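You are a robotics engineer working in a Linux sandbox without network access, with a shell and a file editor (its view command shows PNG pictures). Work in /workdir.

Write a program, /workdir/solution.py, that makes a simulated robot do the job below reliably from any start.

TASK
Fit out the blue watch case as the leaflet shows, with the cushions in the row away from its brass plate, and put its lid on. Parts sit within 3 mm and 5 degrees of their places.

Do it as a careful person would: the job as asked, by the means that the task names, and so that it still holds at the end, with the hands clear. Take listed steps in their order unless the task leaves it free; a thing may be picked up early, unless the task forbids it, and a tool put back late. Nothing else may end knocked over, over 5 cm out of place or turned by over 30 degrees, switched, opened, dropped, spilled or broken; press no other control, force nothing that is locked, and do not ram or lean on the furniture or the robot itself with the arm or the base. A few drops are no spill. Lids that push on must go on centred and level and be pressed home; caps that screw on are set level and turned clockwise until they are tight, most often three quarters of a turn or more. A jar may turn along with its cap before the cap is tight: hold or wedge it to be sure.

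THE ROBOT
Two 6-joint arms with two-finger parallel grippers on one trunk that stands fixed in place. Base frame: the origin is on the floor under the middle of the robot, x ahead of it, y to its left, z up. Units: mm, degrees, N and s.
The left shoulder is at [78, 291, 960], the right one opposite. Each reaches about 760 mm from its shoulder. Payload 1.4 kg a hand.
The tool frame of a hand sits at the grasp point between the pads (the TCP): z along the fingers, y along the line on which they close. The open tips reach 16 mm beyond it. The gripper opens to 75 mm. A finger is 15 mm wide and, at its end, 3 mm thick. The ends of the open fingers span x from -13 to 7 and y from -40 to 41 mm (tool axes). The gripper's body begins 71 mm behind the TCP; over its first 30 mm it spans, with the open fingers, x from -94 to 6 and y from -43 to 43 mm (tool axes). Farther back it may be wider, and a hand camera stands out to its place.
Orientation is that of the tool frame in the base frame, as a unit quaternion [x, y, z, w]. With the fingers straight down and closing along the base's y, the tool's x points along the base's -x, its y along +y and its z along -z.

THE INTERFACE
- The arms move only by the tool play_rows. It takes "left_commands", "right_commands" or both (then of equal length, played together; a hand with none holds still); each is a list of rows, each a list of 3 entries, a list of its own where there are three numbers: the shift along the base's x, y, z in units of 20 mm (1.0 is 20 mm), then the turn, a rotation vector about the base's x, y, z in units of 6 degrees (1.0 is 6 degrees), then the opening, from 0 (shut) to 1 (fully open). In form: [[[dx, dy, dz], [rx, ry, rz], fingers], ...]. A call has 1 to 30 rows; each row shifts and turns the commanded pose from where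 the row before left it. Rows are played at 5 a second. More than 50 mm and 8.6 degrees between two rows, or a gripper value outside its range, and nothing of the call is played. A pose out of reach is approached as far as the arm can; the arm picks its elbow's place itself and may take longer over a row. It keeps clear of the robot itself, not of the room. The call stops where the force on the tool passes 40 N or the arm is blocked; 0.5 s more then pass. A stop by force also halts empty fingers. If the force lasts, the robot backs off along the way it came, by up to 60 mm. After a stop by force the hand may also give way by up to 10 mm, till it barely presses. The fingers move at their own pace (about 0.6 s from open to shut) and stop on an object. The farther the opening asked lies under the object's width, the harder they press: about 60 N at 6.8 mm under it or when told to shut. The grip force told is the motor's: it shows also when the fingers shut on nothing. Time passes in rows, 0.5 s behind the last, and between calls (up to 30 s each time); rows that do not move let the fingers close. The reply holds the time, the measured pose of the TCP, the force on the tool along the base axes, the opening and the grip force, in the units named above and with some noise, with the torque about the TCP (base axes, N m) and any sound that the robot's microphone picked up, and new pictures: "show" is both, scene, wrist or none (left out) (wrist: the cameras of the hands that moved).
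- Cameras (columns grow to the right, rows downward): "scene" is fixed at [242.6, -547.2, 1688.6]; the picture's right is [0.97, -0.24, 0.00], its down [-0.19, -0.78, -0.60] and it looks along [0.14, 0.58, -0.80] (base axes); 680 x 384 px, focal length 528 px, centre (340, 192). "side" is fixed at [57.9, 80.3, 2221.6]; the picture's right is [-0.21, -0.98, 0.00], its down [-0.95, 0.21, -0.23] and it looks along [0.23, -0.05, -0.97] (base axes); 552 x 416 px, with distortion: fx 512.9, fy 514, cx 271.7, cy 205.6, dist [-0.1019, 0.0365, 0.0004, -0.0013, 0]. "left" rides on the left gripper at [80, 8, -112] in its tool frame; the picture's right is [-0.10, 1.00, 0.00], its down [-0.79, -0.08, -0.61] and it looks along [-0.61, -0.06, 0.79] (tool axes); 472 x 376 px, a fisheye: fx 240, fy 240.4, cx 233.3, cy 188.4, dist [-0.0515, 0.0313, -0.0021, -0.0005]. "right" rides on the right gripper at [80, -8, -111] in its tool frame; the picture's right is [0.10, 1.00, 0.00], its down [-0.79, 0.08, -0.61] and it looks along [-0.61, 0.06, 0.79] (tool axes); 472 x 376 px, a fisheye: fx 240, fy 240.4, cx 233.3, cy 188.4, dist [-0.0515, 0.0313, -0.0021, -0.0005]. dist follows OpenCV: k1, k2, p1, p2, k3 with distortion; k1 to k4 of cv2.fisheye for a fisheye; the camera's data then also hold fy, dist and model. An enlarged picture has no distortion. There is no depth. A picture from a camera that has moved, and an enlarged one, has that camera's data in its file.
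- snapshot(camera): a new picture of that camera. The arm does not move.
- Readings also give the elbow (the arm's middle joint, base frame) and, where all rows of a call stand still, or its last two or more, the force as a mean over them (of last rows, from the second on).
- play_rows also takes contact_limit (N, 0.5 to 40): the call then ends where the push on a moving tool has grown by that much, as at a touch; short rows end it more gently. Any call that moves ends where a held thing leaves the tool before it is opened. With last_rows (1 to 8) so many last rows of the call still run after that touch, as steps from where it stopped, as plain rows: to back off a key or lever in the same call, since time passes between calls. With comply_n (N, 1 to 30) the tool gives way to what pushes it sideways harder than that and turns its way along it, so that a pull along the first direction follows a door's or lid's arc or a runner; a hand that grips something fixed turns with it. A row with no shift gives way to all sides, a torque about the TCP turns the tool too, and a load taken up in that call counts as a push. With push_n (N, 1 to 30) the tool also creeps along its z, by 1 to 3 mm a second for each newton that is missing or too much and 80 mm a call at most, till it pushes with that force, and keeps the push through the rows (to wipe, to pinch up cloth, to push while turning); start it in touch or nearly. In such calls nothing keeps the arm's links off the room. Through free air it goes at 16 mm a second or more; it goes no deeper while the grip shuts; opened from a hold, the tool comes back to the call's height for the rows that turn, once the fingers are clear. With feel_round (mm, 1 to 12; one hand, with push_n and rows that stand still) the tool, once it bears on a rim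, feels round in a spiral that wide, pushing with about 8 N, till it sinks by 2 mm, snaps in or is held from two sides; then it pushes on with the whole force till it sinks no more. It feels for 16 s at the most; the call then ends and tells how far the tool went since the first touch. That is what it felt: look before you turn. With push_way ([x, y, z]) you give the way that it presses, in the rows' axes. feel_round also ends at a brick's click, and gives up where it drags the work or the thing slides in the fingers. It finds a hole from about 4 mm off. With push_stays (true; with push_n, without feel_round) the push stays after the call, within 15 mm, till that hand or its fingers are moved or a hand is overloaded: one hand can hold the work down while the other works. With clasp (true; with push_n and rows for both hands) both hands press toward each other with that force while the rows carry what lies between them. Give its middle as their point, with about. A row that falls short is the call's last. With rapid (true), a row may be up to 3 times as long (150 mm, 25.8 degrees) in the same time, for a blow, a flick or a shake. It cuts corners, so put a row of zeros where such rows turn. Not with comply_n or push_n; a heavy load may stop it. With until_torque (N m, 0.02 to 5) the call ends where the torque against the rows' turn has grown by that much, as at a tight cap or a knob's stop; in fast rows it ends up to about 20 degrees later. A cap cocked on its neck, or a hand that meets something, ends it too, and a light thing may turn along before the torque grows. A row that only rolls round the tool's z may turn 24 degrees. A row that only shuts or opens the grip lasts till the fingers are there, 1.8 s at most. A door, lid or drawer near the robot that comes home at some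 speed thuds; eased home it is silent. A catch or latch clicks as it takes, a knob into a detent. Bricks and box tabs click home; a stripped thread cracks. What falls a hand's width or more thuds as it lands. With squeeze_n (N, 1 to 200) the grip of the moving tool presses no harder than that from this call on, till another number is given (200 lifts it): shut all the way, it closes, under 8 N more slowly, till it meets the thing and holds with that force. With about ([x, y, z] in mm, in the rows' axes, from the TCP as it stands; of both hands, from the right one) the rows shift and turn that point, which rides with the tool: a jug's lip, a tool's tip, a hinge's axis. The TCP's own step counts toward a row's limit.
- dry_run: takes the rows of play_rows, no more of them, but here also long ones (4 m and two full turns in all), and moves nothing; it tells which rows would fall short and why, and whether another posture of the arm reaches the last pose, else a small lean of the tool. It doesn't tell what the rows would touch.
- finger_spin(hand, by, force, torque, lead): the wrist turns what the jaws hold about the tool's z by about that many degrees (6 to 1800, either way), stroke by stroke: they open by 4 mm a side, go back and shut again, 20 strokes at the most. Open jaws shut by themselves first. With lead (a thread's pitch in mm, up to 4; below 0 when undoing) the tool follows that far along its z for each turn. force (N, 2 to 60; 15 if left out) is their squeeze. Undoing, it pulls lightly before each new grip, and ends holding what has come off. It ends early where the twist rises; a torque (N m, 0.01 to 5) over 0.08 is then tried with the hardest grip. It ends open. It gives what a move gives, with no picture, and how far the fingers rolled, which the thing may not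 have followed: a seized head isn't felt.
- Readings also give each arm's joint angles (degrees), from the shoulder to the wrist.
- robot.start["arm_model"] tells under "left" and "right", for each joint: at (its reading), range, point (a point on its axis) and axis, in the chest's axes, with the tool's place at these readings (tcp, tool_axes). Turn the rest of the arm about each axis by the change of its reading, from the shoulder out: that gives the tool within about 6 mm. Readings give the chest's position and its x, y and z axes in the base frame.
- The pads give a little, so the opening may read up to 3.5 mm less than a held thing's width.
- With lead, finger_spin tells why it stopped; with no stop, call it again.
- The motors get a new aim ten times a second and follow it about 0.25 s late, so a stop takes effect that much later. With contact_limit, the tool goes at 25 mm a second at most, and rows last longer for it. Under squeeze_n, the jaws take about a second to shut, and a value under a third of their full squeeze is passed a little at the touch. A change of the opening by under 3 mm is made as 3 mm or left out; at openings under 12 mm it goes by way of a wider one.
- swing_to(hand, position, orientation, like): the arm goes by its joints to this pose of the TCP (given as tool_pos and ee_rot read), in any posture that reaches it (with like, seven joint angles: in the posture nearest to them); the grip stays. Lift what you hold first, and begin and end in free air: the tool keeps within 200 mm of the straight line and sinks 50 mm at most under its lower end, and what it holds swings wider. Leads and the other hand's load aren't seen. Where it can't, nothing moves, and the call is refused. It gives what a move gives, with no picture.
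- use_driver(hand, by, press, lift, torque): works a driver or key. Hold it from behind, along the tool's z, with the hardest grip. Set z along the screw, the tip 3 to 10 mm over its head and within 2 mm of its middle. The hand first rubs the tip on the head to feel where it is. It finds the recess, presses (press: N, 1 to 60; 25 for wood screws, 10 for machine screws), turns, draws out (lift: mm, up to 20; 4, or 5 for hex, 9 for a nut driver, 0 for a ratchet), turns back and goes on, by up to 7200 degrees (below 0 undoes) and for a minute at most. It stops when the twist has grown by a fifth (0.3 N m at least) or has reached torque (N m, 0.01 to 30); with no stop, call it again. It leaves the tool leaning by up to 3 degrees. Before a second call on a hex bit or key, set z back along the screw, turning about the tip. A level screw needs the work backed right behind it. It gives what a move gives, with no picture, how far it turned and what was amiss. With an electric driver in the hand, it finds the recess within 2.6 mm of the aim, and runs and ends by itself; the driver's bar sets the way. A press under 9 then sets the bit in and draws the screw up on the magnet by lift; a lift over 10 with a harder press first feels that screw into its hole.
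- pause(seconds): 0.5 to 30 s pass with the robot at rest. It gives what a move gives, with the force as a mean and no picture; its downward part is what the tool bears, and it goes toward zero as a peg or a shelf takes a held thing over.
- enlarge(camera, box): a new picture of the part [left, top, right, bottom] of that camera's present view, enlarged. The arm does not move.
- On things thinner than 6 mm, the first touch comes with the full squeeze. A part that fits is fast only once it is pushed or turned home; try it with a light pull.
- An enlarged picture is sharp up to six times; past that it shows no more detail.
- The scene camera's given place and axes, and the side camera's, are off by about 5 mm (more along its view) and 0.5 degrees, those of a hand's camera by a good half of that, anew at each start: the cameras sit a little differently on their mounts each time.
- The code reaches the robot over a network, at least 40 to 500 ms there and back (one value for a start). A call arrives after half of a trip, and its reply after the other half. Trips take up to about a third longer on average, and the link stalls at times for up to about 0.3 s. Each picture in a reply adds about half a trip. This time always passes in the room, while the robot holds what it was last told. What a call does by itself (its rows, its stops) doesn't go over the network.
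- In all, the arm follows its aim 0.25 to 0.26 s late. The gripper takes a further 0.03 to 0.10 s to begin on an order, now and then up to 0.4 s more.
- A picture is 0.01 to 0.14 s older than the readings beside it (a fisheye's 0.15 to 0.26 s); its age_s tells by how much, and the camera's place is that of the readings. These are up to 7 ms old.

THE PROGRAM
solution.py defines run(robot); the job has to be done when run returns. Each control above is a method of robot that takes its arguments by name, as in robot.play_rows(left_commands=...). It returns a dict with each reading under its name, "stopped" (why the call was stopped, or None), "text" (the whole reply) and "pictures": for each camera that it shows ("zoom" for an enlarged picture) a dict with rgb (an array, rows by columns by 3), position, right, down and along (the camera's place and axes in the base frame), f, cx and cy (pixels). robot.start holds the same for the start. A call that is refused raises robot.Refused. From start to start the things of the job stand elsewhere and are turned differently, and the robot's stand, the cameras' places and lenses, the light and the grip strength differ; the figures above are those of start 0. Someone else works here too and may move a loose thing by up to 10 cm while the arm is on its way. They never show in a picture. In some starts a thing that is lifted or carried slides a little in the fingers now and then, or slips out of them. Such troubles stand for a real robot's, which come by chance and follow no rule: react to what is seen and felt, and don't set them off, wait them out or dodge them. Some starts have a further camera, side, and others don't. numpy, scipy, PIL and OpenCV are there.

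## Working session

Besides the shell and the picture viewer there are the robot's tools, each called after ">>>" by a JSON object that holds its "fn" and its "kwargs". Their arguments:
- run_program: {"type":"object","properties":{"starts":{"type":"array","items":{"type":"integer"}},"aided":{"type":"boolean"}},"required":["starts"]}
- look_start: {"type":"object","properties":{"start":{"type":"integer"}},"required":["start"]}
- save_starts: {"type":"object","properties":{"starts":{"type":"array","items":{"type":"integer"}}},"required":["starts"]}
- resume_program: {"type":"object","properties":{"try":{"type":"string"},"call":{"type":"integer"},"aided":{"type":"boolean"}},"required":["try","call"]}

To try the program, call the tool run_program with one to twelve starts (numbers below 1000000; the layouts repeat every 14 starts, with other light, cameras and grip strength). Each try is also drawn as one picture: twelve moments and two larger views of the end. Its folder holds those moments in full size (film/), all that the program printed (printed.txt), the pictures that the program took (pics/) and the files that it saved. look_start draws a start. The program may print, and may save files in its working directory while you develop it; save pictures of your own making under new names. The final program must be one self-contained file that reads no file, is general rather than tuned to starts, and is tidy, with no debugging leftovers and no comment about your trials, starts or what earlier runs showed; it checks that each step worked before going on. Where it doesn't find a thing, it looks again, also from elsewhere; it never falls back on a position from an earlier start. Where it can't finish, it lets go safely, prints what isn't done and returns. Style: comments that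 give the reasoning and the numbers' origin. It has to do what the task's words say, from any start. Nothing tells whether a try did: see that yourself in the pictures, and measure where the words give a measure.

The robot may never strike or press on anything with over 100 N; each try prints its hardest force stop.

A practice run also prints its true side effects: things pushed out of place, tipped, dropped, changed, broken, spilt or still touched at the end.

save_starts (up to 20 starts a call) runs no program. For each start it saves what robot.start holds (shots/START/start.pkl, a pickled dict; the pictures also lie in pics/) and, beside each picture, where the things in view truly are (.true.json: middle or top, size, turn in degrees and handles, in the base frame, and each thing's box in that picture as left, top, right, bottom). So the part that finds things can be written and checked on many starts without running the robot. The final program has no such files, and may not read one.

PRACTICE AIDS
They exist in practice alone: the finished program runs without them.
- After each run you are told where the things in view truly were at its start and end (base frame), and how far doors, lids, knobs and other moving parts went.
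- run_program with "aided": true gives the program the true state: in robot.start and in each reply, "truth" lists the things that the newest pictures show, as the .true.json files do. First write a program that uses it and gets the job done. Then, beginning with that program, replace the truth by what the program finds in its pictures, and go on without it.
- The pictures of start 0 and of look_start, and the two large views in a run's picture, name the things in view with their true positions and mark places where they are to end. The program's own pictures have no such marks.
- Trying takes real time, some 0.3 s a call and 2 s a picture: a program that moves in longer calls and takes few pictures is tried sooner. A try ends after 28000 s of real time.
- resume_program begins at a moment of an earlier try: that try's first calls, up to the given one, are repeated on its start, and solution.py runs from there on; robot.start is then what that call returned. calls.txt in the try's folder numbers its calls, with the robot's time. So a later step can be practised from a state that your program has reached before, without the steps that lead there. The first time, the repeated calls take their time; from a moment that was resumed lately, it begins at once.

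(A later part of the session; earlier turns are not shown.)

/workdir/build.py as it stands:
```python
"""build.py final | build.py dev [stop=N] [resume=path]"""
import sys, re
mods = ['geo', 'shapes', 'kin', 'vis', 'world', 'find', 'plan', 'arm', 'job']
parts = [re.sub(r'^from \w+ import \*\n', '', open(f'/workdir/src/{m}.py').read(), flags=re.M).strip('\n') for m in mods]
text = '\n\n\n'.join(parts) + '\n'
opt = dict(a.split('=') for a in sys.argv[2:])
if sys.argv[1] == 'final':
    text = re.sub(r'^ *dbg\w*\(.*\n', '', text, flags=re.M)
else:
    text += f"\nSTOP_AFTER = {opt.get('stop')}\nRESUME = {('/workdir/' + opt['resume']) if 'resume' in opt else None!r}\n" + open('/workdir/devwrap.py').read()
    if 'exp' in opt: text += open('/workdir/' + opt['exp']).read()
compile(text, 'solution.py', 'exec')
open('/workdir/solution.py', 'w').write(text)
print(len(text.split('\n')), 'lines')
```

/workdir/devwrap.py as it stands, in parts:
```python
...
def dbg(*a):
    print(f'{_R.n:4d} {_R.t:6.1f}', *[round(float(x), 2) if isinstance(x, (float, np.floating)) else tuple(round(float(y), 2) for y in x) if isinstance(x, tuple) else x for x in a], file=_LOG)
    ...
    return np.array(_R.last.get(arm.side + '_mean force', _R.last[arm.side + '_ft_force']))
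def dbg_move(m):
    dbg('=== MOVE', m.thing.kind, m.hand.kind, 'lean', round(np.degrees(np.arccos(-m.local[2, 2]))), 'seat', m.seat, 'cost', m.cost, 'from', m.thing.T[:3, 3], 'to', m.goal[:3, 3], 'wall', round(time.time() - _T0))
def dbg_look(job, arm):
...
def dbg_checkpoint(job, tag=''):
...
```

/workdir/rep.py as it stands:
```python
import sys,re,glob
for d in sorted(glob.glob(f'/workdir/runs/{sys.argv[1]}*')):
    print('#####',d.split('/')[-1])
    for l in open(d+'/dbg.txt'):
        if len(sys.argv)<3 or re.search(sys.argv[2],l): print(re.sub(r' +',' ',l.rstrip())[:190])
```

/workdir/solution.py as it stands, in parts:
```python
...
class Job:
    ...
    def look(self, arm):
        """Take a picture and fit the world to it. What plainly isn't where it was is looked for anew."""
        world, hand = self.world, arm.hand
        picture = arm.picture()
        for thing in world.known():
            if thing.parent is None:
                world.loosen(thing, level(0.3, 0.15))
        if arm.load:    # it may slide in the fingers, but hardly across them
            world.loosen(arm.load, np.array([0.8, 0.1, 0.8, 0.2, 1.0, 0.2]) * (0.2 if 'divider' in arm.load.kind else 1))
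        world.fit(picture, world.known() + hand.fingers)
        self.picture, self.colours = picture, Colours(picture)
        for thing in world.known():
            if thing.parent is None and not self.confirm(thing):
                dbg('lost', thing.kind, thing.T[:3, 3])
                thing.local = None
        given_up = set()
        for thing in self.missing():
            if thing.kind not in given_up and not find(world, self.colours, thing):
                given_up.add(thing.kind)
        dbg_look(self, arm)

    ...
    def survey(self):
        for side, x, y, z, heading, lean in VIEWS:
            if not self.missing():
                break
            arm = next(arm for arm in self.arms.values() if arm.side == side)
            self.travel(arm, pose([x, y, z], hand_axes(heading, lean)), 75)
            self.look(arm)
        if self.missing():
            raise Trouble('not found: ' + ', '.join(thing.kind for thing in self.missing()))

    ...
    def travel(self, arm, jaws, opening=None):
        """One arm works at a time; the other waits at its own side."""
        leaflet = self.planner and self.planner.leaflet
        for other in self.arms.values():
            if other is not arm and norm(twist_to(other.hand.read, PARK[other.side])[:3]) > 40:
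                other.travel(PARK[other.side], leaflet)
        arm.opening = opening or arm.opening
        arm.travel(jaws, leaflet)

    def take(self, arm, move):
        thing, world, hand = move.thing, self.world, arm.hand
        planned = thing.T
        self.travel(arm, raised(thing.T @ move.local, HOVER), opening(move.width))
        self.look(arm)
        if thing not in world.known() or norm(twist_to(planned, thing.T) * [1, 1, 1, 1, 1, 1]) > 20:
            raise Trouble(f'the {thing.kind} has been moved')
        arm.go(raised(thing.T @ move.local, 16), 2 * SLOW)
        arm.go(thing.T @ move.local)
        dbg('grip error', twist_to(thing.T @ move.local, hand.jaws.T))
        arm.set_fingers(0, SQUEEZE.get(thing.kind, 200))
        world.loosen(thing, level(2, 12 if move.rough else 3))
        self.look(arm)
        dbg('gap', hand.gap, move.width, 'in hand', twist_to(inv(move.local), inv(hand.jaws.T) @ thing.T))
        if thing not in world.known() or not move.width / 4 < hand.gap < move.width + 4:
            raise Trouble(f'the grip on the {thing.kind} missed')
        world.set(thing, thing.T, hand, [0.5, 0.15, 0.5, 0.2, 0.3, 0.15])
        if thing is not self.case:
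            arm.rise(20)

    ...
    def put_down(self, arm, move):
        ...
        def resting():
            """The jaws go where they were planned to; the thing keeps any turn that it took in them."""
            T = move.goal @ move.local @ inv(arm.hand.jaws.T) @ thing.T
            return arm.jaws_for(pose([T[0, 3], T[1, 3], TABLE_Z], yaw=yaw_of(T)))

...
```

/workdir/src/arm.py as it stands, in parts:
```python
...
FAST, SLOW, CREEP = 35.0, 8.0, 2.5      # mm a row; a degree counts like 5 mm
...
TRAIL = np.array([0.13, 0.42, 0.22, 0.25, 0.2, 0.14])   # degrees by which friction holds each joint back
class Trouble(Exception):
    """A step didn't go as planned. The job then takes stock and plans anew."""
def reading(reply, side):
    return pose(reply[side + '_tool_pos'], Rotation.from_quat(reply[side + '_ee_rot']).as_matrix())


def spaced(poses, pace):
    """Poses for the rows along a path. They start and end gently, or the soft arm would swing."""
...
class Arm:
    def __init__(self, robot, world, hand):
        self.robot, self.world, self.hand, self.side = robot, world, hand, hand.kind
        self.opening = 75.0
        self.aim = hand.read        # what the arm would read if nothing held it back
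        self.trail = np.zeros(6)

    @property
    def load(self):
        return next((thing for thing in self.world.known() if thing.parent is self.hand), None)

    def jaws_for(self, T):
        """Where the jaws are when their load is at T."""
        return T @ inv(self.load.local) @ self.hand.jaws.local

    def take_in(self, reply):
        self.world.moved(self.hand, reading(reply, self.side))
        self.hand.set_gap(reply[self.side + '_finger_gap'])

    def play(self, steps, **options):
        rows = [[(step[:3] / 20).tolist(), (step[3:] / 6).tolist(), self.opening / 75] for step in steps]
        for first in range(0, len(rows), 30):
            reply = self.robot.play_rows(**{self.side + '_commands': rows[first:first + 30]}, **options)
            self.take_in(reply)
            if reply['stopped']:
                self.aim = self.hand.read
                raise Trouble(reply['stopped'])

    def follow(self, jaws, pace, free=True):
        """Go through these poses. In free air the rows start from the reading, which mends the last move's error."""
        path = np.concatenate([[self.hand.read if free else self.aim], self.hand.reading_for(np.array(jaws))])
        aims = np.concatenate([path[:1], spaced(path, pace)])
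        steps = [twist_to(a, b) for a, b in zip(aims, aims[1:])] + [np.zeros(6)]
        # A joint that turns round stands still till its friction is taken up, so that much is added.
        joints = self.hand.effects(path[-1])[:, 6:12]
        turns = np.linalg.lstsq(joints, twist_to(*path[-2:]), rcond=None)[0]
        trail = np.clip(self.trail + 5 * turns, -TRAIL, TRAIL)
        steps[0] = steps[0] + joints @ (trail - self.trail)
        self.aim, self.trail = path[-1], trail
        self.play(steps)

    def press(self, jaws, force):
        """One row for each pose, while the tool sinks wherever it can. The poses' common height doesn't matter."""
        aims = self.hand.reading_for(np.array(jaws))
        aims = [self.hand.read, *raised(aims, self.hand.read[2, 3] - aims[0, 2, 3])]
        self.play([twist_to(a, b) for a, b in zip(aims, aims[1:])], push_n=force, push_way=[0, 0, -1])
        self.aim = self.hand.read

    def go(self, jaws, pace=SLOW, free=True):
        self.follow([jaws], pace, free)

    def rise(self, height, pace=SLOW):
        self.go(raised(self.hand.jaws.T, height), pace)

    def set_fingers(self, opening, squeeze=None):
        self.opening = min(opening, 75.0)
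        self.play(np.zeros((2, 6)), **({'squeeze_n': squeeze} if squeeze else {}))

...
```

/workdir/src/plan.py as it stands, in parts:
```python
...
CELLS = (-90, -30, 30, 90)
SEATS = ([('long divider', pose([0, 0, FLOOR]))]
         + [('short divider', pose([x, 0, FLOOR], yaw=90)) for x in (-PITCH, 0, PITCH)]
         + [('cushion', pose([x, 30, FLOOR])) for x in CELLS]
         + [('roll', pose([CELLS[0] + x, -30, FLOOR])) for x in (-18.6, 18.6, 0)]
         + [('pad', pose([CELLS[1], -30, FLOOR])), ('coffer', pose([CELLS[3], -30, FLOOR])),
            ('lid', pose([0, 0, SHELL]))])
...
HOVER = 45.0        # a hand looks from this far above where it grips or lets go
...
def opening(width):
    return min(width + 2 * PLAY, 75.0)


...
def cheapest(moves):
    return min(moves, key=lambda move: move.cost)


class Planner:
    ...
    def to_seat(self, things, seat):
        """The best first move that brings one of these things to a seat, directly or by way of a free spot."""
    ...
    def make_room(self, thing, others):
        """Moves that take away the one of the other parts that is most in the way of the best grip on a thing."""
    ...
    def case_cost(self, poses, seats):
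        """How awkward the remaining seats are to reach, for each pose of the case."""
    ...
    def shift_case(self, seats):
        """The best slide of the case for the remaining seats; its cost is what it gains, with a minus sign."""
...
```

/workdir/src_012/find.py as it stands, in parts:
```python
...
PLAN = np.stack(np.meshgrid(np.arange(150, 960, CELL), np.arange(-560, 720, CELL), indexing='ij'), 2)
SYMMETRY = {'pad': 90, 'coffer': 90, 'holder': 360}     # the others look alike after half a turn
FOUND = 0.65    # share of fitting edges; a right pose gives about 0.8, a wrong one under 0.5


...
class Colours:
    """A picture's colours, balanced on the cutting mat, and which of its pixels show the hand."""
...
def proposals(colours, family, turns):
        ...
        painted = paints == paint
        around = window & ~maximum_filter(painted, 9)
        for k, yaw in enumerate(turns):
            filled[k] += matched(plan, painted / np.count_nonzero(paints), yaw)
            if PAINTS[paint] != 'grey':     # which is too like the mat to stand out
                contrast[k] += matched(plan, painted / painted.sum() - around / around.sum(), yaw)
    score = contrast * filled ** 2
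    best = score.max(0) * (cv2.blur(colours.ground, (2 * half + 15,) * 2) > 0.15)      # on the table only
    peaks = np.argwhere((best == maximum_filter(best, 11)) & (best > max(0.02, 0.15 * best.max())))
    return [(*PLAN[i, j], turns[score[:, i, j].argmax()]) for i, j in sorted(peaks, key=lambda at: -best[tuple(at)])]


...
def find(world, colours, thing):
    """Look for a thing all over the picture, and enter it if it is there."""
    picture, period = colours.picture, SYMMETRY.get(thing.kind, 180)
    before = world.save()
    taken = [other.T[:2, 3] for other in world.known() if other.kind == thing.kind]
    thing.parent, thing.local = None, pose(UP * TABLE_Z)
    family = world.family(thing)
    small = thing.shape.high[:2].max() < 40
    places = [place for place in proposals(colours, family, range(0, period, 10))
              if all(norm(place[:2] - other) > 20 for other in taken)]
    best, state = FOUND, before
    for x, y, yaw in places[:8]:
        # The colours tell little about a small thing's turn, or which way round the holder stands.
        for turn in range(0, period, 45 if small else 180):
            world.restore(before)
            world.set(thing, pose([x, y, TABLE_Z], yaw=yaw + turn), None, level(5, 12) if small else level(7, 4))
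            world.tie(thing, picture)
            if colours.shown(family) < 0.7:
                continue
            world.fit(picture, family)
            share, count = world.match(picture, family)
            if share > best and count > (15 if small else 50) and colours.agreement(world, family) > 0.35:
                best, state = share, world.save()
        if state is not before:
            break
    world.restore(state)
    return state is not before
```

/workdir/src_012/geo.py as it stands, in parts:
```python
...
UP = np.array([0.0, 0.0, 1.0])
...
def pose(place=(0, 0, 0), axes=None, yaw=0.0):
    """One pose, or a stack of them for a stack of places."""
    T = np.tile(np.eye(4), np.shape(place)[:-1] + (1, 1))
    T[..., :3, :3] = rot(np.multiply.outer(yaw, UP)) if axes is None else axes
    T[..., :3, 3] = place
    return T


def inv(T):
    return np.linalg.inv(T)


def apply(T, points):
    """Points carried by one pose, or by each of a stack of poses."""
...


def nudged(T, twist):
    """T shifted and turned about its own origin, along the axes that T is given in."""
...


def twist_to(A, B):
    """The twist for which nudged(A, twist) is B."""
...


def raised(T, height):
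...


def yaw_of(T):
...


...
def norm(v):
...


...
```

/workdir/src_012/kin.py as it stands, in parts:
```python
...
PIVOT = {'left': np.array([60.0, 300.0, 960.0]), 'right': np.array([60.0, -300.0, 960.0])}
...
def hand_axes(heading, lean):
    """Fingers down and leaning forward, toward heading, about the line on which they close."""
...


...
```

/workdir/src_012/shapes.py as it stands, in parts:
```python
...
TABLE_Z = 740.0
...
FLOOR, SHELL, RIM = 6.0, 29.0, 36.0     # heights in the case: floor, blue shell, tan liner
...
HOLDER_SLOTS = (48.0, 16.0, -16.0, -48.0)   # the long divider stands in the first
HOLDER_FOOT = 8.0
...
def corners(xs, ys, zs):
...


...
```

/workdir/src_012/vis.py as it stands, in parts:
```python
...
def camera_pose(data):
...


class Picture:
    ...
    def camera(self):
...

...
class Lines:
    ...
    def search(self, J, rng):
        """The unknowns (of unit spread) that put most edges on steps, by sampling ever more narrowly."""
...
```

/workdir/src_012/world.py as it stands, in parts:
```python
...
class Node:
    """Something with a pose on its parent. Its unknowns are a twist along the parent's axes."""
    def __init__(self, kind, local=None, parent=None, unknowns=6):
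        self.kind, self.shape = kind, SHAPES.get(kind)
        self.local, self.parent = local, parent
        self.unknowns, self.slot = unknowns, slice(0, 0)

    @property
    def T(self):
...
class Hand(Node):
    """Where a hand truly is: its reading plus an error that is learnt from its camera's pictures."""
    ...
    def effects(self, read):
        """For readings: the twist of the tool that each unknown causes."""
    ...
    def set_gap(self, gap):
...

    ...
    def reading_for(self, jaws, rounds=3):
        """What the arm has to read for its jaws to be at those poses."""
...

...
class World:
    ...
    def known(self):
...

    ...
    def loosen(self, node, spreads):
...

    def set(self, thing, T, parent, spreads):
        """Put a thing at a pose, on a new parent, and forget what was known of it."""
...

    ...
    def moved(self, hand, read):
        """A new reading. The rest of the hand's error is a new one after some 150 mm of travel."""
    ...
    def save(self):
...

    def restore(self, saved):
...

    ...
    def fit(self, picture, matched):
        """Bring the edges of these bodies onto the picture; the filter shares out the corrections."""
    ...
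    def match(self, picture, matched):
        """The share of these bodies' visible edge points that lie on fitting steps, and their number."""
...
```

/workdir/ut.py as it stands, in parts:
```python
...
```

```bash
cd /workdir && python3 ut.py v/m1.png 3 0.6 runs/015_start5/o0005.jpg runs/015_start5/o0010.jpg runs/015_start5/o0014.jpg runs/015_start5/o0017.jpg runs/015_start5/o0022.jpg runs/015_start5/o0032.jpg; python3 rep.py 015_start5 2>/dev/null| head -24; cat dv.py | head -60
```

```text
##### 015_start5
 14 31.3 confirm cushion 1.0 0.56 22.55 (0.52, 24.56)
 14 31.3 checkpoint
 14 31.3 === MOVE case left lean 10 seat None cost -15.24 from [585.3 108. 740. ] to [579.3 163.4 740. ] wall 47
 17 38.8 confirm case 0.91 0.09 269.79 (0.1, 237.93)
 17 38.8 lost case [585.6 110.7 740. ]
 17 38.8 TROUBLE the case has been moved
 19 44.0 checkpoint
 19 44.0 === MOVE case left lean 28 seat None cost -101.86 from [651. 112.7 740. ] to [566.9 162.9 740. ] wall 64
 24 54.3 grip error [-1. -0.5 0.5 -0. 0.3 0. ]
 27 57.3 gap 8.4 8.5 in hand [ 1.3 -0.7 -0.8 0.5 0.1 0.1]
 28 61.7 put down at [ 2.3 -2.2 0.9 -0.2 -0.7 -0.1]
 32 65.9 confirm cushion 1.0 0.29 21.69 (0.24, 23.08)
 32 65.9 lost cushion [747.3 669.5 740. ]
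 32 65.9 checkpoint
 44 89.1 === MOVE long divider left lean 28 seat 0 cost 1.48 from [469.2 102.8 748.4] to [0. 0. 6.] wall 132
 49 102.0 grip error [ 0.3 -0.1 -0.2 -0. -0. -0. ]
 52 104.5 confirm cushion 0.92 0.66 16.05 (0.75, 17.05)
 52 104.5 gap 3.0 4 in hand [ 2.2 -0. -0.9 -0.2 0.6 0.2]
 57 111.8 BIAS (0.0, 0.0, 0.0) [1. 0. 0.]
 61 117.2 lined [ 0.7 0.5 1.8 0.4 -0.1 -0.1]
 62 118.5 push first 33 49 slid 0 [-0.1 0. 0.5 -0.3 0.3 -0. ] [ 2. -0. 0.3] dt 1.3
 62 118.5 t: 118.5
left_tool_pos: [582.2, 188.8, 808.0]
import sys; sys.path.insert(0,'/workdir/src')
import pickle, json, glob, time
from plan import *
from ut import mont
np.set_printoptions(precision=2, suppress=True, linewidth=200)
def draw(W,pic,matched=None,scale=2,r=None):
    im=cv2.resize(pic.rgb[...,::-1].astype(np.uint8),None,fx=scale,fy=scale,interpolation=cv2.INTER_CUBIC)
    B=W.bodies(pic.hand); L=Lines(pic,B,matched or B[:-1])
    if len(L.uv):
        L.scan(3); pl,w=L.nearest(np.zeros(len(L.uv)),1.5)
        for uv,p,ww in zip(L.uv,pl,w):
            c=(0,255,0) if ww>0.25 and abs(p)<0.6 else (0,255,255) if ww>0.25 and abs(p)<1.2 else (0,0,255)
            cv2.circle(im,tuple(np.rint(((uv+.5)*scale-.5)*16).astype(int)),int(16*r if r else 7*scale),c,-1,cv2.LINE_AA,4)
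    return im
def toolT(l,h): return pose(l[h+'_tool_pos'],Rotation.from_quat(l[h+'_ee_rot']).as_matrix())
KIND={'watch case':'case','long divider':'long divider','short divider':'short divider','watch cushion':'cushion','ring roll':'roll','cufflink pad':'pad','stud coffer':'coffer','case lid':'lid','divider holder':'holder'}
def truth(s):
    seen={}
    for k in (s%14,s%14+14):
      for f in glob.glob(f'/workdir/shots/{k}/pics/*.true.json'):
        for t in json.load(open(f))['things']:
            if t['name'] in KIND and not any(n==t['name'] and norm(np.array(c)-t['centre'])<5 for n,c in seen): seen[(t['name'],tuple(t['centre']))]=t
    out=[(KIND[t['name']],pose(t['centre'][:2]+[t['foot_top_z'][0]],yaw=t['yaw'])) for k,t in sorted(seen.items())]
    if not any(k=='holder' for k,_ in out):
        T=[T for k,T in out if k=='long divider'][0]; out.append(('holder',T@pose([0,-48,-8])))
    return out
def mkhands(start):
    H=[Hand(h,toolT(start,h),camera_pose(start['pictures'][h])) for h in ('left','right')]
    for h in H: h.set_gap(start[h.kind+'_finger_gap'])
    return H
```

View /workdir/v/m1.png

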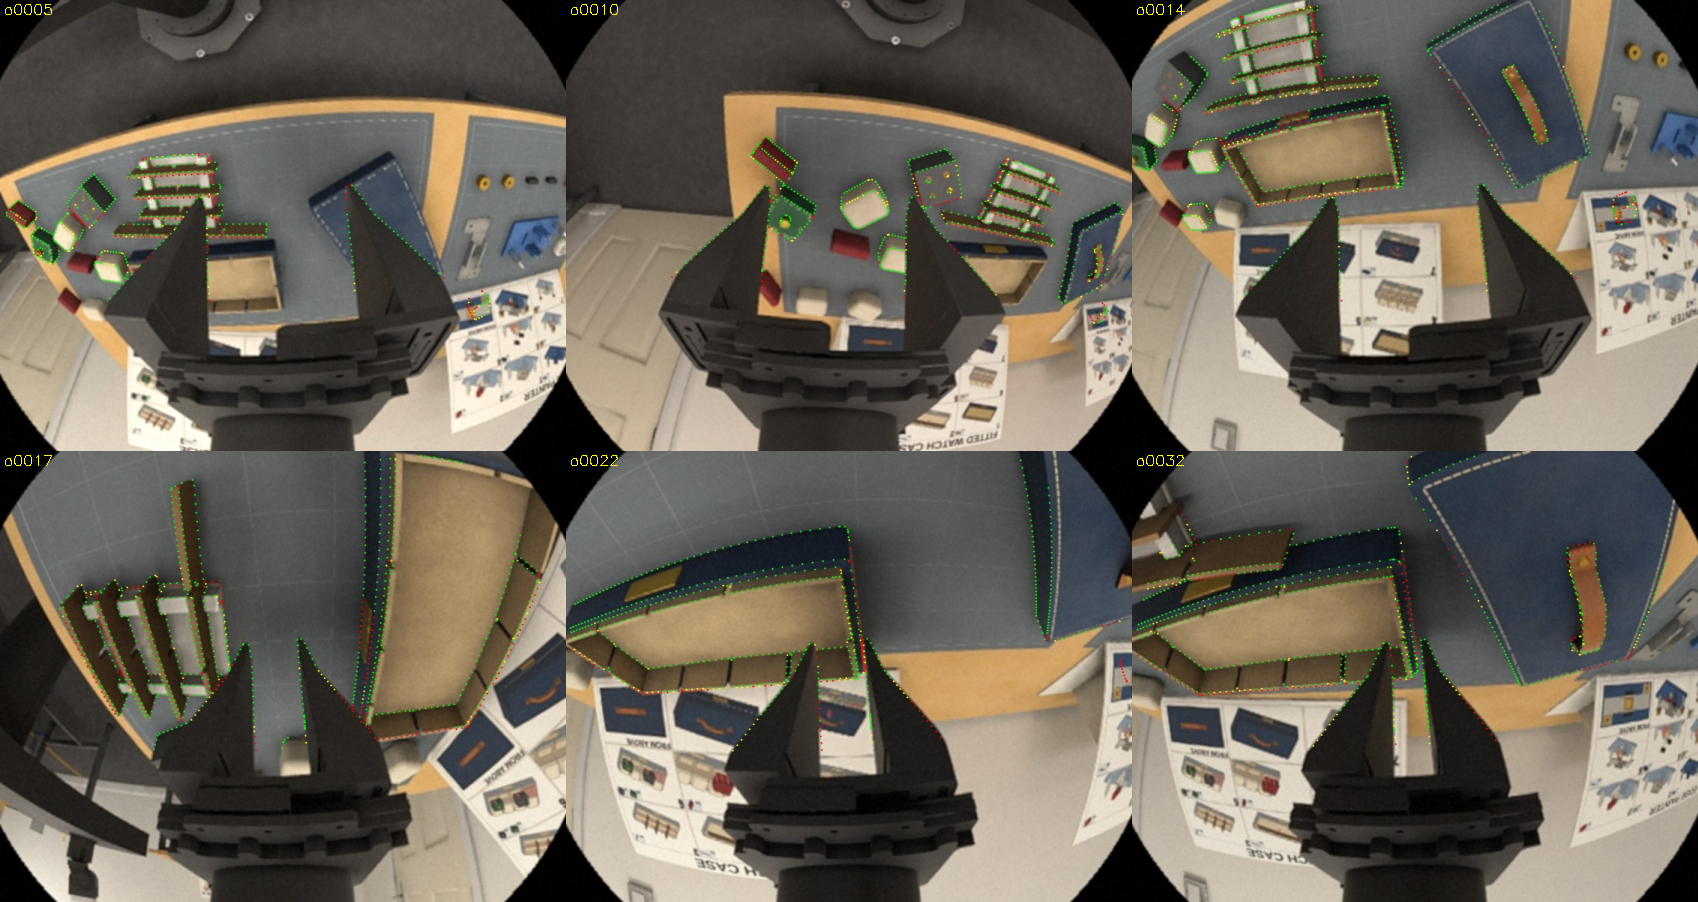

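```bash
cd /workdir && cp -r src src_015
python3 - <<'E'
import re
p='/workdir/src/arm.py'; s=open(p).read()
a=s.index('    def take_in('); b=s.index('    def set_fingers(')
s=s[:a]+'''    def take_in(self, reply):
        self.world.moved(self.hand, reading(reply, self.side))
        self.hand.set_gap(reply[self.side + '_finger_gap'])
        force = reply.get(self.side + '_mean force', reply[self.side + '_ft_force'])
        self.felt = np.r_[force[2], reply[self.side + '_torque'][:2]]

    def play(self, steps, **options):
        rows = [[(step[:3] / 20).tolist(), (step[3:] / 6).tolist(), self.opening / 75] for step in steps]
        for first in range(0, len(rows), 30):
            reply = self.robot.play_rows(**{self.side + '_commands': rows[first:first + 30]}, **options)
            self.take_in(reply)
            if reply['stopped']:
                self.aim = self.hand.read
                raise Trouble(reply['stopped'])

    def follow(self, jaws, pace):
        """Go through these poses. The rows start from the reading, which mends the last move's error."""
        path = np.concatenate([[self.hand.read], self.hand.reading_for(np.array(jaws))])
        aims = np.concatenate([path[:1], spaced(path, pace)])
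        steps = [twist_to(a, b) for a, b in zip(aims, aims[1:])] + [np.zeros(6)]
        # A joint that turns round stands still till its friction is taken up, so that much is added.
        steps[0] = steps[0] + self.turn_joints(5 * twist_to(*path[-2:]), path[-1])
        self.aim = path[-1]
        self.play(steps)

    def turn_joints(self, twist, read):
        """Keep track of how the joints trail. Gives the part of the twist that is lost in that."""
        joints, before = self.hand.effects(read)[:, 6:12], self.trail
        self.trail = np.clip(before + np.linalg.lstsq(joints, twist, rcond=None)[0], -TRAIL, TRAIL)
        return joints @ (self.trail - before)

    def inch(self, jaws):
        """A step of a few mm. Half of the last one's error is mended; the rest is mostly chance."""
        start = nudged(self.aim, 0.55 * twist_to(self.aim, self.hand.read))
        self.aim = self.hand.reading_for(jaws)
        step = twist_to(start, self.aim)
        self.turn_joints(step, self.aim)
        rows = int(np.ceil(max(norm(step[:3]), 2 * norm(step[3:]), 2) / 1.5))
        self.play([step / rows] * rows + [np.zeros(6)] * 3)     # still rows give a mean of the force

    def resistance(self, free):
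        """How hard something bears from below (N). A push on a long part's end shows best as torque."""
        grown = self.felt - free
        return grown[0] + 8 * norm(grown[1:])

    def press(self, force, seconds):
        self.play(np.zeros((int(5 * seconds), 6)), push_n=force, push_way=[0, 0, -1])
        self.aim = self.hand.read

    def go(self, jaws, pace=SLOW):
        self.follow([jaws], pace)

    def rise(self, height, pace=SLOW):
        self.go(raised(self.hand.jaws.T, height), pace)

'''+s[b:]
s=s.replace("        self.trail = np.zeros(6)\n","        self.trail = np.zeros(6)\n        self.felt = np.zeros(3)     # the upward force on the tool, and the torques about x and y\n")
open(p,'w').write(s)

p='/workdir/src/find.py'; s=open(p).read()
s=s.replace('''    peaks = np.argwhere(''','''    best *= norm(PLAN - colours.picture.camera[:2, 3]) < 480        # farther off, a cushion is under 20 pixels wide
    peaks = np.argwhere(''')
s=s.replace('''        if state is not before:
            break
''','''        if best > (FOUND if small else SURE):      # a big thing can half fit when it is laid across itself
            break
''')
s=s.replace('''FOUND = 0.65    # share of fitting edges; a right pose gives about 0.8, a wrong one under 0.5
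''','''FOUND, SURE = 0.65, 0.8     # shares of fitting edges; a wrong pose mostly gives under 0.5
''')
open(p,'w').write(s)

p='/workdir/src/world.py'; s=open(p).read()
s=s.replace('''        self.unknowns, self.slot = unknowns, slice(0, 0)
''','''        self.unknowns, self.slot = unknowns, slice(0, 0)
        self.sightings = 0
''')
open(p,'w').write(s)
E
cat > src/fit.py <<'E'
from arm import *
# ------------------------------------------------------------------------------------------------
# Fitting a held part into its seat
# ------------------------------------------------------------------------------------------------

TOUCH = 2.3         # N; five times the noise, and less than it takes to pivot the long divider in the jaws
MISSES = (0, 0, 1.3, -1.3, 2.5, -2.5)       # mm; where to aim in turn for a slot, which catches within 1.5


class Fitting:
    """A part has half a millimetre of play, and the arm strays by as much. So the part comes down
    tilted and a little off to one side, till its low corner is between the walls. It slides over
    till that corner bears on them, and only then comes level. Each step is short and ends by feeling
    for resistance; a part that has landed on a rim is lifted and aimed anew.

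    A stage is the low corner's height, how far the part has slid toward it, and the share of the tilt.
    """

    def __init__(self, case, arm, goal, look):
        self.case, self.arm, self.thing, self.goal, self.look = case, arm, arm.load, goal, look
        kind = self.thing.kind
        tool = inv(case.T) @ arm.hand.T
        seen = np.sign(tool[:2, 0])     # the camera's side
        near = np.sign(apply(inv(case.T), PIVOT[arm.side]) - goal[:3, 3])[:2]   # tilting this way spares the reach
        # The low side; how much lower it is along x and y; the low corner's depth; the slide's start and end.
        low, dip, self.depth, self.before, self.after = {
            'long divider': ((seen[0], 0), 18, 23, -1, 3),
            'short divider': ((0, seen[1]), 16, 23, -1, 3),
            'cushion': ((0, 0), 0, 25, 0, 0),
            'roll': ((np.sign(goal[0, 3] - CELLS[0]), near[1]), (0, 8), 28, -3, 2.5),
            'pad': (near, 8, 28, -3, 2.5),
            'coffer': (near, 8, 28, -3, 2.5),
            'lid': (near, (12, 8), 30, 3, -2.5)}[kind]
        self.low, self.slotted = np.r_[low, 0], 'divider' in kind
        self.foot = np.array(corners(*zip(self.thing.shape.low[:2], self.thing.shape.high[:2]), (0,)))
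        size = np.ptp(apply(goal, self.foot), axis=0)[:2]
        self.tilt = np.degrees(np.cross(UP, np.r_[np.multiply(low, dip) / size, 0]))
        self.corner, self.length = np.r_[low * size / 2, 0], size.max()
        self.aside = self.swung = 0.0       # mm across the part: all of it, and its high end alone
        self.free = arm.felt

    def target(self, height, slid, tilted):
        turn = UP * self.swung / self.length
        shift = self.low * slid + np.cross(UP, self.low) * self.aside - np.cross(turn, self.corner)
        T = nudged(self.goal, np.r_[shift, self.tilt * tilted + np.degrees(turn)])
        return raised(T, height - apply(T, self.foot)[:, 2].min())

    def jaws(self, *stage):
        return self.arm.jaws_for(self.case.T @ self.target(*stage))

    def heights(self):
        """Of the part's lower corners, in the case."""
        return apply(inv(self.case.T) @ self.thing.T, self.foot)[:, 2]

    def pass_through(self, stages, limit=TOUCH):
        """Step from stage to stage. False as soon as something is in the way."""
        for start, end in zip(np.array(stages), np.array(stages[1:])):
            way = norm(apply(self.target(*end), self.foot) - apply(self.target(*start), self.foot)).max()
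            for stage in np.linspace(start, end, int(np.ceil(way / 3.2)) + 1)[1:]:
                self.arm.inch(self.jaws(*stage))
                dbg_step(self, stage)
                if self.arm.resistance(self.free) > limit:
                    return False
        return True

    def dip(self):
        """Bring the low corner between the walls."""
        misses = iter(MISSES[1:])
        for _ in MISSES:
            hover = (RIM + 14, self.before, 1)
            self.arm.go(self.jaws(*hover))
            self.look(self.arm)
            self.free = self.arm.felt
            passed = self.pass_through([hover, (self.depth, self.before, 1)])
            on_rim = self.heights().min() > (RIM + SHELL) / 2
            dbg('  dip', passed, self.heights().min(), self.aside, self.before)
            if passed or not (on_rim or self.slotted):
                return
            if self.slotted and on_rim:
                self.aside = next(misses, 0)
            else:
                self.before += np.sign(self.before)
            self.arm.rise(12)
        raise Trouble(f'the {self.thing.kind} would not go in')

    def level(self, bottom):
        """Slide the low corner home, and bring the others down beside it."""
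        misses = iter(MISSES[1:])
        self.pass_through([(self.depth, self.before, 1), (self.depth, self.after, 1)], np.inf)
        for _ in MISSES:
            home = (self.depth, self.after, 1)
            self.aside = 0.0
            self.look(self.arm, pushed=True)
            self.arm.inch(self.jaws(*home))
            inside = (max(self.depth - 6, bottom), self.after, 0.35 * self.slotted)
            passed = self.pass_through([home, inside])
            highest = self.heights().max()
            dbg('  level', passed, highest, self.swung, self.after)
            if passed or highest < SHELL - 3.5:
                self.pass_through([inside, (bottom, self.after / 2, 0)], 2 * TOUCH)
                return
            if self.slotted and highest > (RIM + SHELL) / 2:
                self.swung = next(misses, 0)
            else:
                self.after += np.sign(self.after)
            self.arm.go(self.jaws(self.depth + 1, self.after, 1), SLOW / 2)
        raise Trouble(f'the {self.thing.kind} would not come level')
E
cat > src/job.py <<'E'
from fit import *
# ------------------------------------------------------------------------------------------------
# The job
# ------------------------------------------------------------------------------------------------

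PARK = {side: pose([270, sign * 450, 980], hand_axes(sign * 30, 0)) for side, sign in (('left', 1), ('right', -1))}
# Where the hands look from: x, y, z, heading, lean. The first four show the whole table.
VIEWS = [('left', 340, 260, 970, 0, 0), ('left', 470, 260, 990, 0, 12),
         ('right', 340, -160, 970, 0, 0), ('right', 470, -160, 990, 0, 12),
         ('right', 400, -20, 950, 30, 5), ('right', 400, -300, 970, -15, 5),
         ('left', 400, 420, 970, 20, 5), ('left', 400, 110, 950, -25, 5),
         ('left', 560, 330, 960, 0, 25), ('left', 290, 200, 940, -20, -10),
         ('right', 560, -230, 960, 0, 25), ('right', 290, -200, 940, 20, -10)]
SQUEEZE = {'cushion': 5, 'roll': 20, 'pad': 25, 'coffer': 25, 'case': 30}      # N; the others take the full grip


class Job:
    def __init__(self, robot):
        hands = []
        for side in PIVOT:
            hands.append(Hand(side, reading(robot.start, side), camera_pose(robot.start['pictures'][side])))
            hands[-1].set_gap(robot.start[side + '_finger_gap'])
        self.case, self.holder = Node('case'), Node('holder')
        self.parts = [Node(kind) for kind, _ in SEATS]
        # Big things are looked for first, as they hide the small ones and tell most about the hand's error.
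        self.world = World(hands, [self.case, self.holder] + sorted(self.parts, key=lambda part: part.kind != 'lid'))
        for divider, y in zip(self.parts, HOLDER_SLOTS):
            divider.parent, divider.local = self.holder, pose([0, y, HOLDER_FOOT])
            self.world.loosen(divider, [1, 0.3, 0.2, 1, 0.1, 0.2])
        self.arms = {hand: Arm(robot, self.world, hand) for hand in hands}
        self.planner = None
        self.seated = {}

    # -------------------------------------------------------------------------------------- seeing

    def missing(self):
        return [thing for thing in self.world.things if thing.local is None]

    def look(self, arm, pushed=False, held=None):
        """Take a picture and fit the world to it. What plainly isn't where it was is looked for anew."""
        world, hand = self.world, arm.hand
        picture = arm.picture()
        for thing in world.known():
            if thing.parent is None:
                world.loosen(thing, level(2, 0.7) if pushed and thing is self.case else level(0.3, 0.15))
        if arm.load:    # it may slide in the fingers, but hardly across them
            world.loosen(arm.load, np.array([0.8, 0.1, 0.8, 0.2, 1.0, 0.2]) * (0.2 if 'divider' in arm.load.kind else 1))
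        world.fit(picture, world.known() + hand.fingers)
        self.picture, self.colours = picture, Colours(picture)
        for thing in world.known():
            if thing.parent is None and thing is not held:
                self.confirm(thing)
        given_up = set()
        for thing in self.missing():
            if thing.kind not in given_up and not find(world, self.colours, thing):
                given_up.add(thing.kind)
        dbg_look(self, arm)

    def confirm(self, thing):
        """Follow a thing that has been moved, and forget one that the last picture should show but doesn't."""
        world, family = self.world, self.world.family(thing)
        shown = self.colours.shown(family)
        share, count = world.match(self.picture, family)
        if shown < 0.5 or count < 15:
            return
        if share > FOUND:
            thing.sightings += 1
            return
        before = world.save()
        world.loosen(thing, level(6, 8 if thing.shape.high[0] < 40 else 2))
        world.fit(self.picture, family)
        dbg('confirm', thing.kind, thing.sightings, shown, share, count, world.match(self.picture, family))
        if world.match(self.picture, family)[0] > max(share + 0.1, FOUND):
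            return
        world.restore(before)
        if shown > 0.7 and (share < 0.45 or not thing.sightings):
            dbg('lost', thing.kind, thing.T[:3, 3])
            thing.local, thing.sightings = None, 0

    def survey(self):
        """Look round till every thing has been found, and seen again in a second picture."""
        for side, x, y, z, heading, lean in VIEWS:
            if not self.missing() and (self.planner or all(thing.sightings or thing.parent for thing in self.world.things)):
                break
            arm = next(arm for arm in self.arms.values() if arm.side == side)
            self.travel(arm, pose([x, y, z], hand_axes(heading, lean)), 75)
            self.look(arm)
        if self.missing():
            raise Trouble('not found: ' + ', '.join(thing.kind for thing in self.missing()))

    def face_case(self):
        if self.case.T[0, 1] < 0:
            self.world.set(self.case, self.case.T @ pose(yaw=180), None, level(3, 1))

    # -------------------------------------------------------------------------------------- moving

    def travel(self, arm, jaws, opening=None):
        """One arm works at a time; the other waits at its own side."""
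        leaflet = self.planner and self.planner.leaflet
        for other in self.arms.values():
            if other is not arm and norm(twist_to(other.hand.read, PARK[other.side])[:3]) > 40:
                other.travel(PARK[other.side], leaflet)
        arm.opening = opening or arm.opening
        arm.travel(jaws, leaflet)

    def take(self, arm, move):
        thing, world, hand = move.thing, self.world, arm.hand
        planned = thing.T
        self.travel(arm, raised(thing.T @ move.local, HOVER), opening(move.width))
        self.look(arm)
        if thing not in world.known() or norm(twist_to(planned, thing.T)) > 20:
            raise Trouble(f'the {thing.kind} has been moved')
        arm.go(raised(thing.T @ move.local, 16), 2 * SLOW)
        arm.go(thing.T @ move.local)
        dbg('grip error', twist_to(thing.T @ move.local, hand.jaws.T))
        arm.set_fingers(0, SQUEEZE.get(thing.kind, 200))
        world.loosen(thing, level(2, 12 if move.rough else 3))
        self.look(arm, held=thing)
        dbg('gap', hand.gap, move.width, 'in hand', twist_to(inv(move.local), inv(hand.jaws.T) @ thing.T))
        if thing not in world.known() or not move.width / 4 < hand.gap < move.width + 4:
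            raise Trouble(f'the grip on the {thing.kind} missed')
        world.set(thing, thing.T, hand, [0.5, 0.15, 0.5, 0.2, 0.3, 0.15])
        if thing is not self.case:
            arm.rise(20)

    def let_go(self, arm, width):
        arm.set_fingers(max(width + 6, 16))

    def put_down(self, arm, move):
        thing = move.thing

        def resting():
            """The jaws go where they were planned to; the thing keeps any turn that it took in them."""
            T = move.goal @ move.local @ inv(arm.hand.jaws.T) @ thing.T
            return arm.jaws_for(pose([T[0, 3], T[1, 3], TABLE_Z], yaw=yaw_of(T)))

        if thing is self.case:
            arm.go(resting())
        else:
            self.travel(arm, raised(resting(), 25))
            self.look(arm)
            arm.go(raised(resting(), 8))
            arm.go(raised(resting(), -1), CREEP)
        T = thing.T
        dbg('put down at', twist_to(move.goal, T))
        self.let_go(arm, move.width)
        self.world.set(thing, pose([T[0, 3], T[1, 3], TABLE_Z], yaw=yaw_of(T)), None, level(2, 2))
        arm.rise(HOVER, 2 * SLOW)
        self.look(arm)

    def seat(self, arm, move):
        thing, world = move.thing, self.world
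        self.travel(arm, arm.jaws_for(self.case.T @ raised(move.goal, RIM + 28 - move.goal[2, 3])))
        self.look(arm)
        drop = self.planner.drop(thing, move.goal, (inv(thing.T) @ arm.hand.jaws.T)[None], np.array([move.width]))[0]
        fitting = Fitting(self.case, arm, move.goal, self.look)
        fitting.dip()
        fitting.level(move.goal[2, 3] + (drop or -3))
        dbg('  down', drop, twist_to(move.goal, inv(self.case.T) @ thing.T))
        if thing.kind == 'lid':
            arm.press(25, 4)
            dbg('  pressed', twist_to(move.goal, inv(self.case.T) @ thing.T), arm.felt)
        self.let_go(arm, move.width)
        world.set(thing, self.case.T @ move.goal, self.case, [1, 1, 2, 1, 1, 1])
        arm.rise(HOVER, 2 * SLOW)
        self.look(arm, pushed=True)
        dbg('  seated', twist_to(move.goal, thing.local), world.match(self.picture, [thing]))
        self.seated[move.seat] = thing

    # ------------------------------------------------------------------------------------ deciding

    def next_move(self, seats):
        planner, kind = self.planner, SEATS[seats[0]][0]
        loose = [part for part in self.parts if part not in self.seated.values()]
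        if not self.seated or planner.case_cost(self.case.T[None], seats[:1])[0] > 4:
            move = planner.shift_case(seats)
            if move.cost < -5:
                return move
        things = [part for part in loose if part.kind == kind]
        move = planner.to_seat(things, seats[0])
        if np.isinf(move.cost):
            small = [part for part in loose if part.shape.high[0] < 40 and part is not things[0]]
            move = cheapest([move] + planner.make_room(things[0], small))
        return move

    def run(self):
        if not self.planner:
            self.survey()
            self.face_case()
            self.planner = Planner(self.world, self.case)
        while len(self.seated) < len(SEATS):
            dbg_checkpoint(self)
            self.survey()
            self.face_case()
            move = self.next_move([seat for seat in range(len(SEATS)) if seat not in self.seated])
            dbg_move(move)
            arm = self.arms[move.hand]
            try:
                self.take(arm, move)
            except Trouble as trouble:
                dbg('TROUBLE', trouble)
                arm.set_fingers(opening(move.width))
                arm.rise(HOVER)
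                continue
            if move.seat is None:
                self.put_down(arm, move)
            else:
                self.seat(arm, move)


def run(robot):
    Job(robot).run()
E
sed -i "s/'arm', 'job'\]/'arm', 'fit', 'job'\]/" build.py
python3 - <<'E'
p='/workdir/devwrap.py'; s=open(p).read()
s=s.replace("def dbg_move(m):","""def dbg_step(f, stage):
    h = f.heights(); T = inv(f.case.T) @ f.thing.T
    e = (apply(T, f.foot) - apply(f.target(*stage), f.foot)); o = np.argsort(apply(f.goal, f.foot) @ f.low)
    dbg('    step', tuple(stage), 'h', round(h.min(), 1), round(h.max(), 1), 'R', round(f.arm.resistance(f.free), 1), np.round(f.arm.felt - f.free, 2).tolist(), 'low', e[o[-1], :2], 'high', e[o[0], :2])
def dbg_move(m):""")
open(p,'w').write(s)
E
cat > rep2.py <<'E'
import sys,re,glob
for d in sorted(glob.glob(f'/workdir/runs/{sys.argv[1]}*')):
    print('#####',d.split('/')[-1],end=''); out=''
    for l in open(d+'/dbg.txt'):
        l=re.sub(r' +',' ',l.strip()).replace('[ ','[').replace(' ]',']'); w=l.split(' ')
        if 'MOVE' in l: out+='\n'+w[0]+' '+re.sub(r' from.*wall',' w',' '.join(w[4:])).replace(' divider','').replace('lean ','L').replace('seat ','s').replace('cost ','c').replace('left','l').replace('right','r')
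        elif ' dip ' in l or ' level ' in l: out+=f' {w[2][0]}{"+" if w[3]=="True" else "-"}{round(float(w[4]))}'
        elif ' down ' in l and 'put' not in l: out+=f' drop{w[3][:-2]} z{w[6]}'
        elif ' pressed ' in l: out+=' P'+' '.join(w[3:])
        elif ' seated' in l: out+=' S'+' '.join(w[3:10])
        elif re.search('TROUBLE|Trouble|Error|lost|STOPPED|SOUND|END',l): out+='\n  !! '+l[:150]
    print(out)
E
python3 build.py dev
```

```text
1606 lines
```

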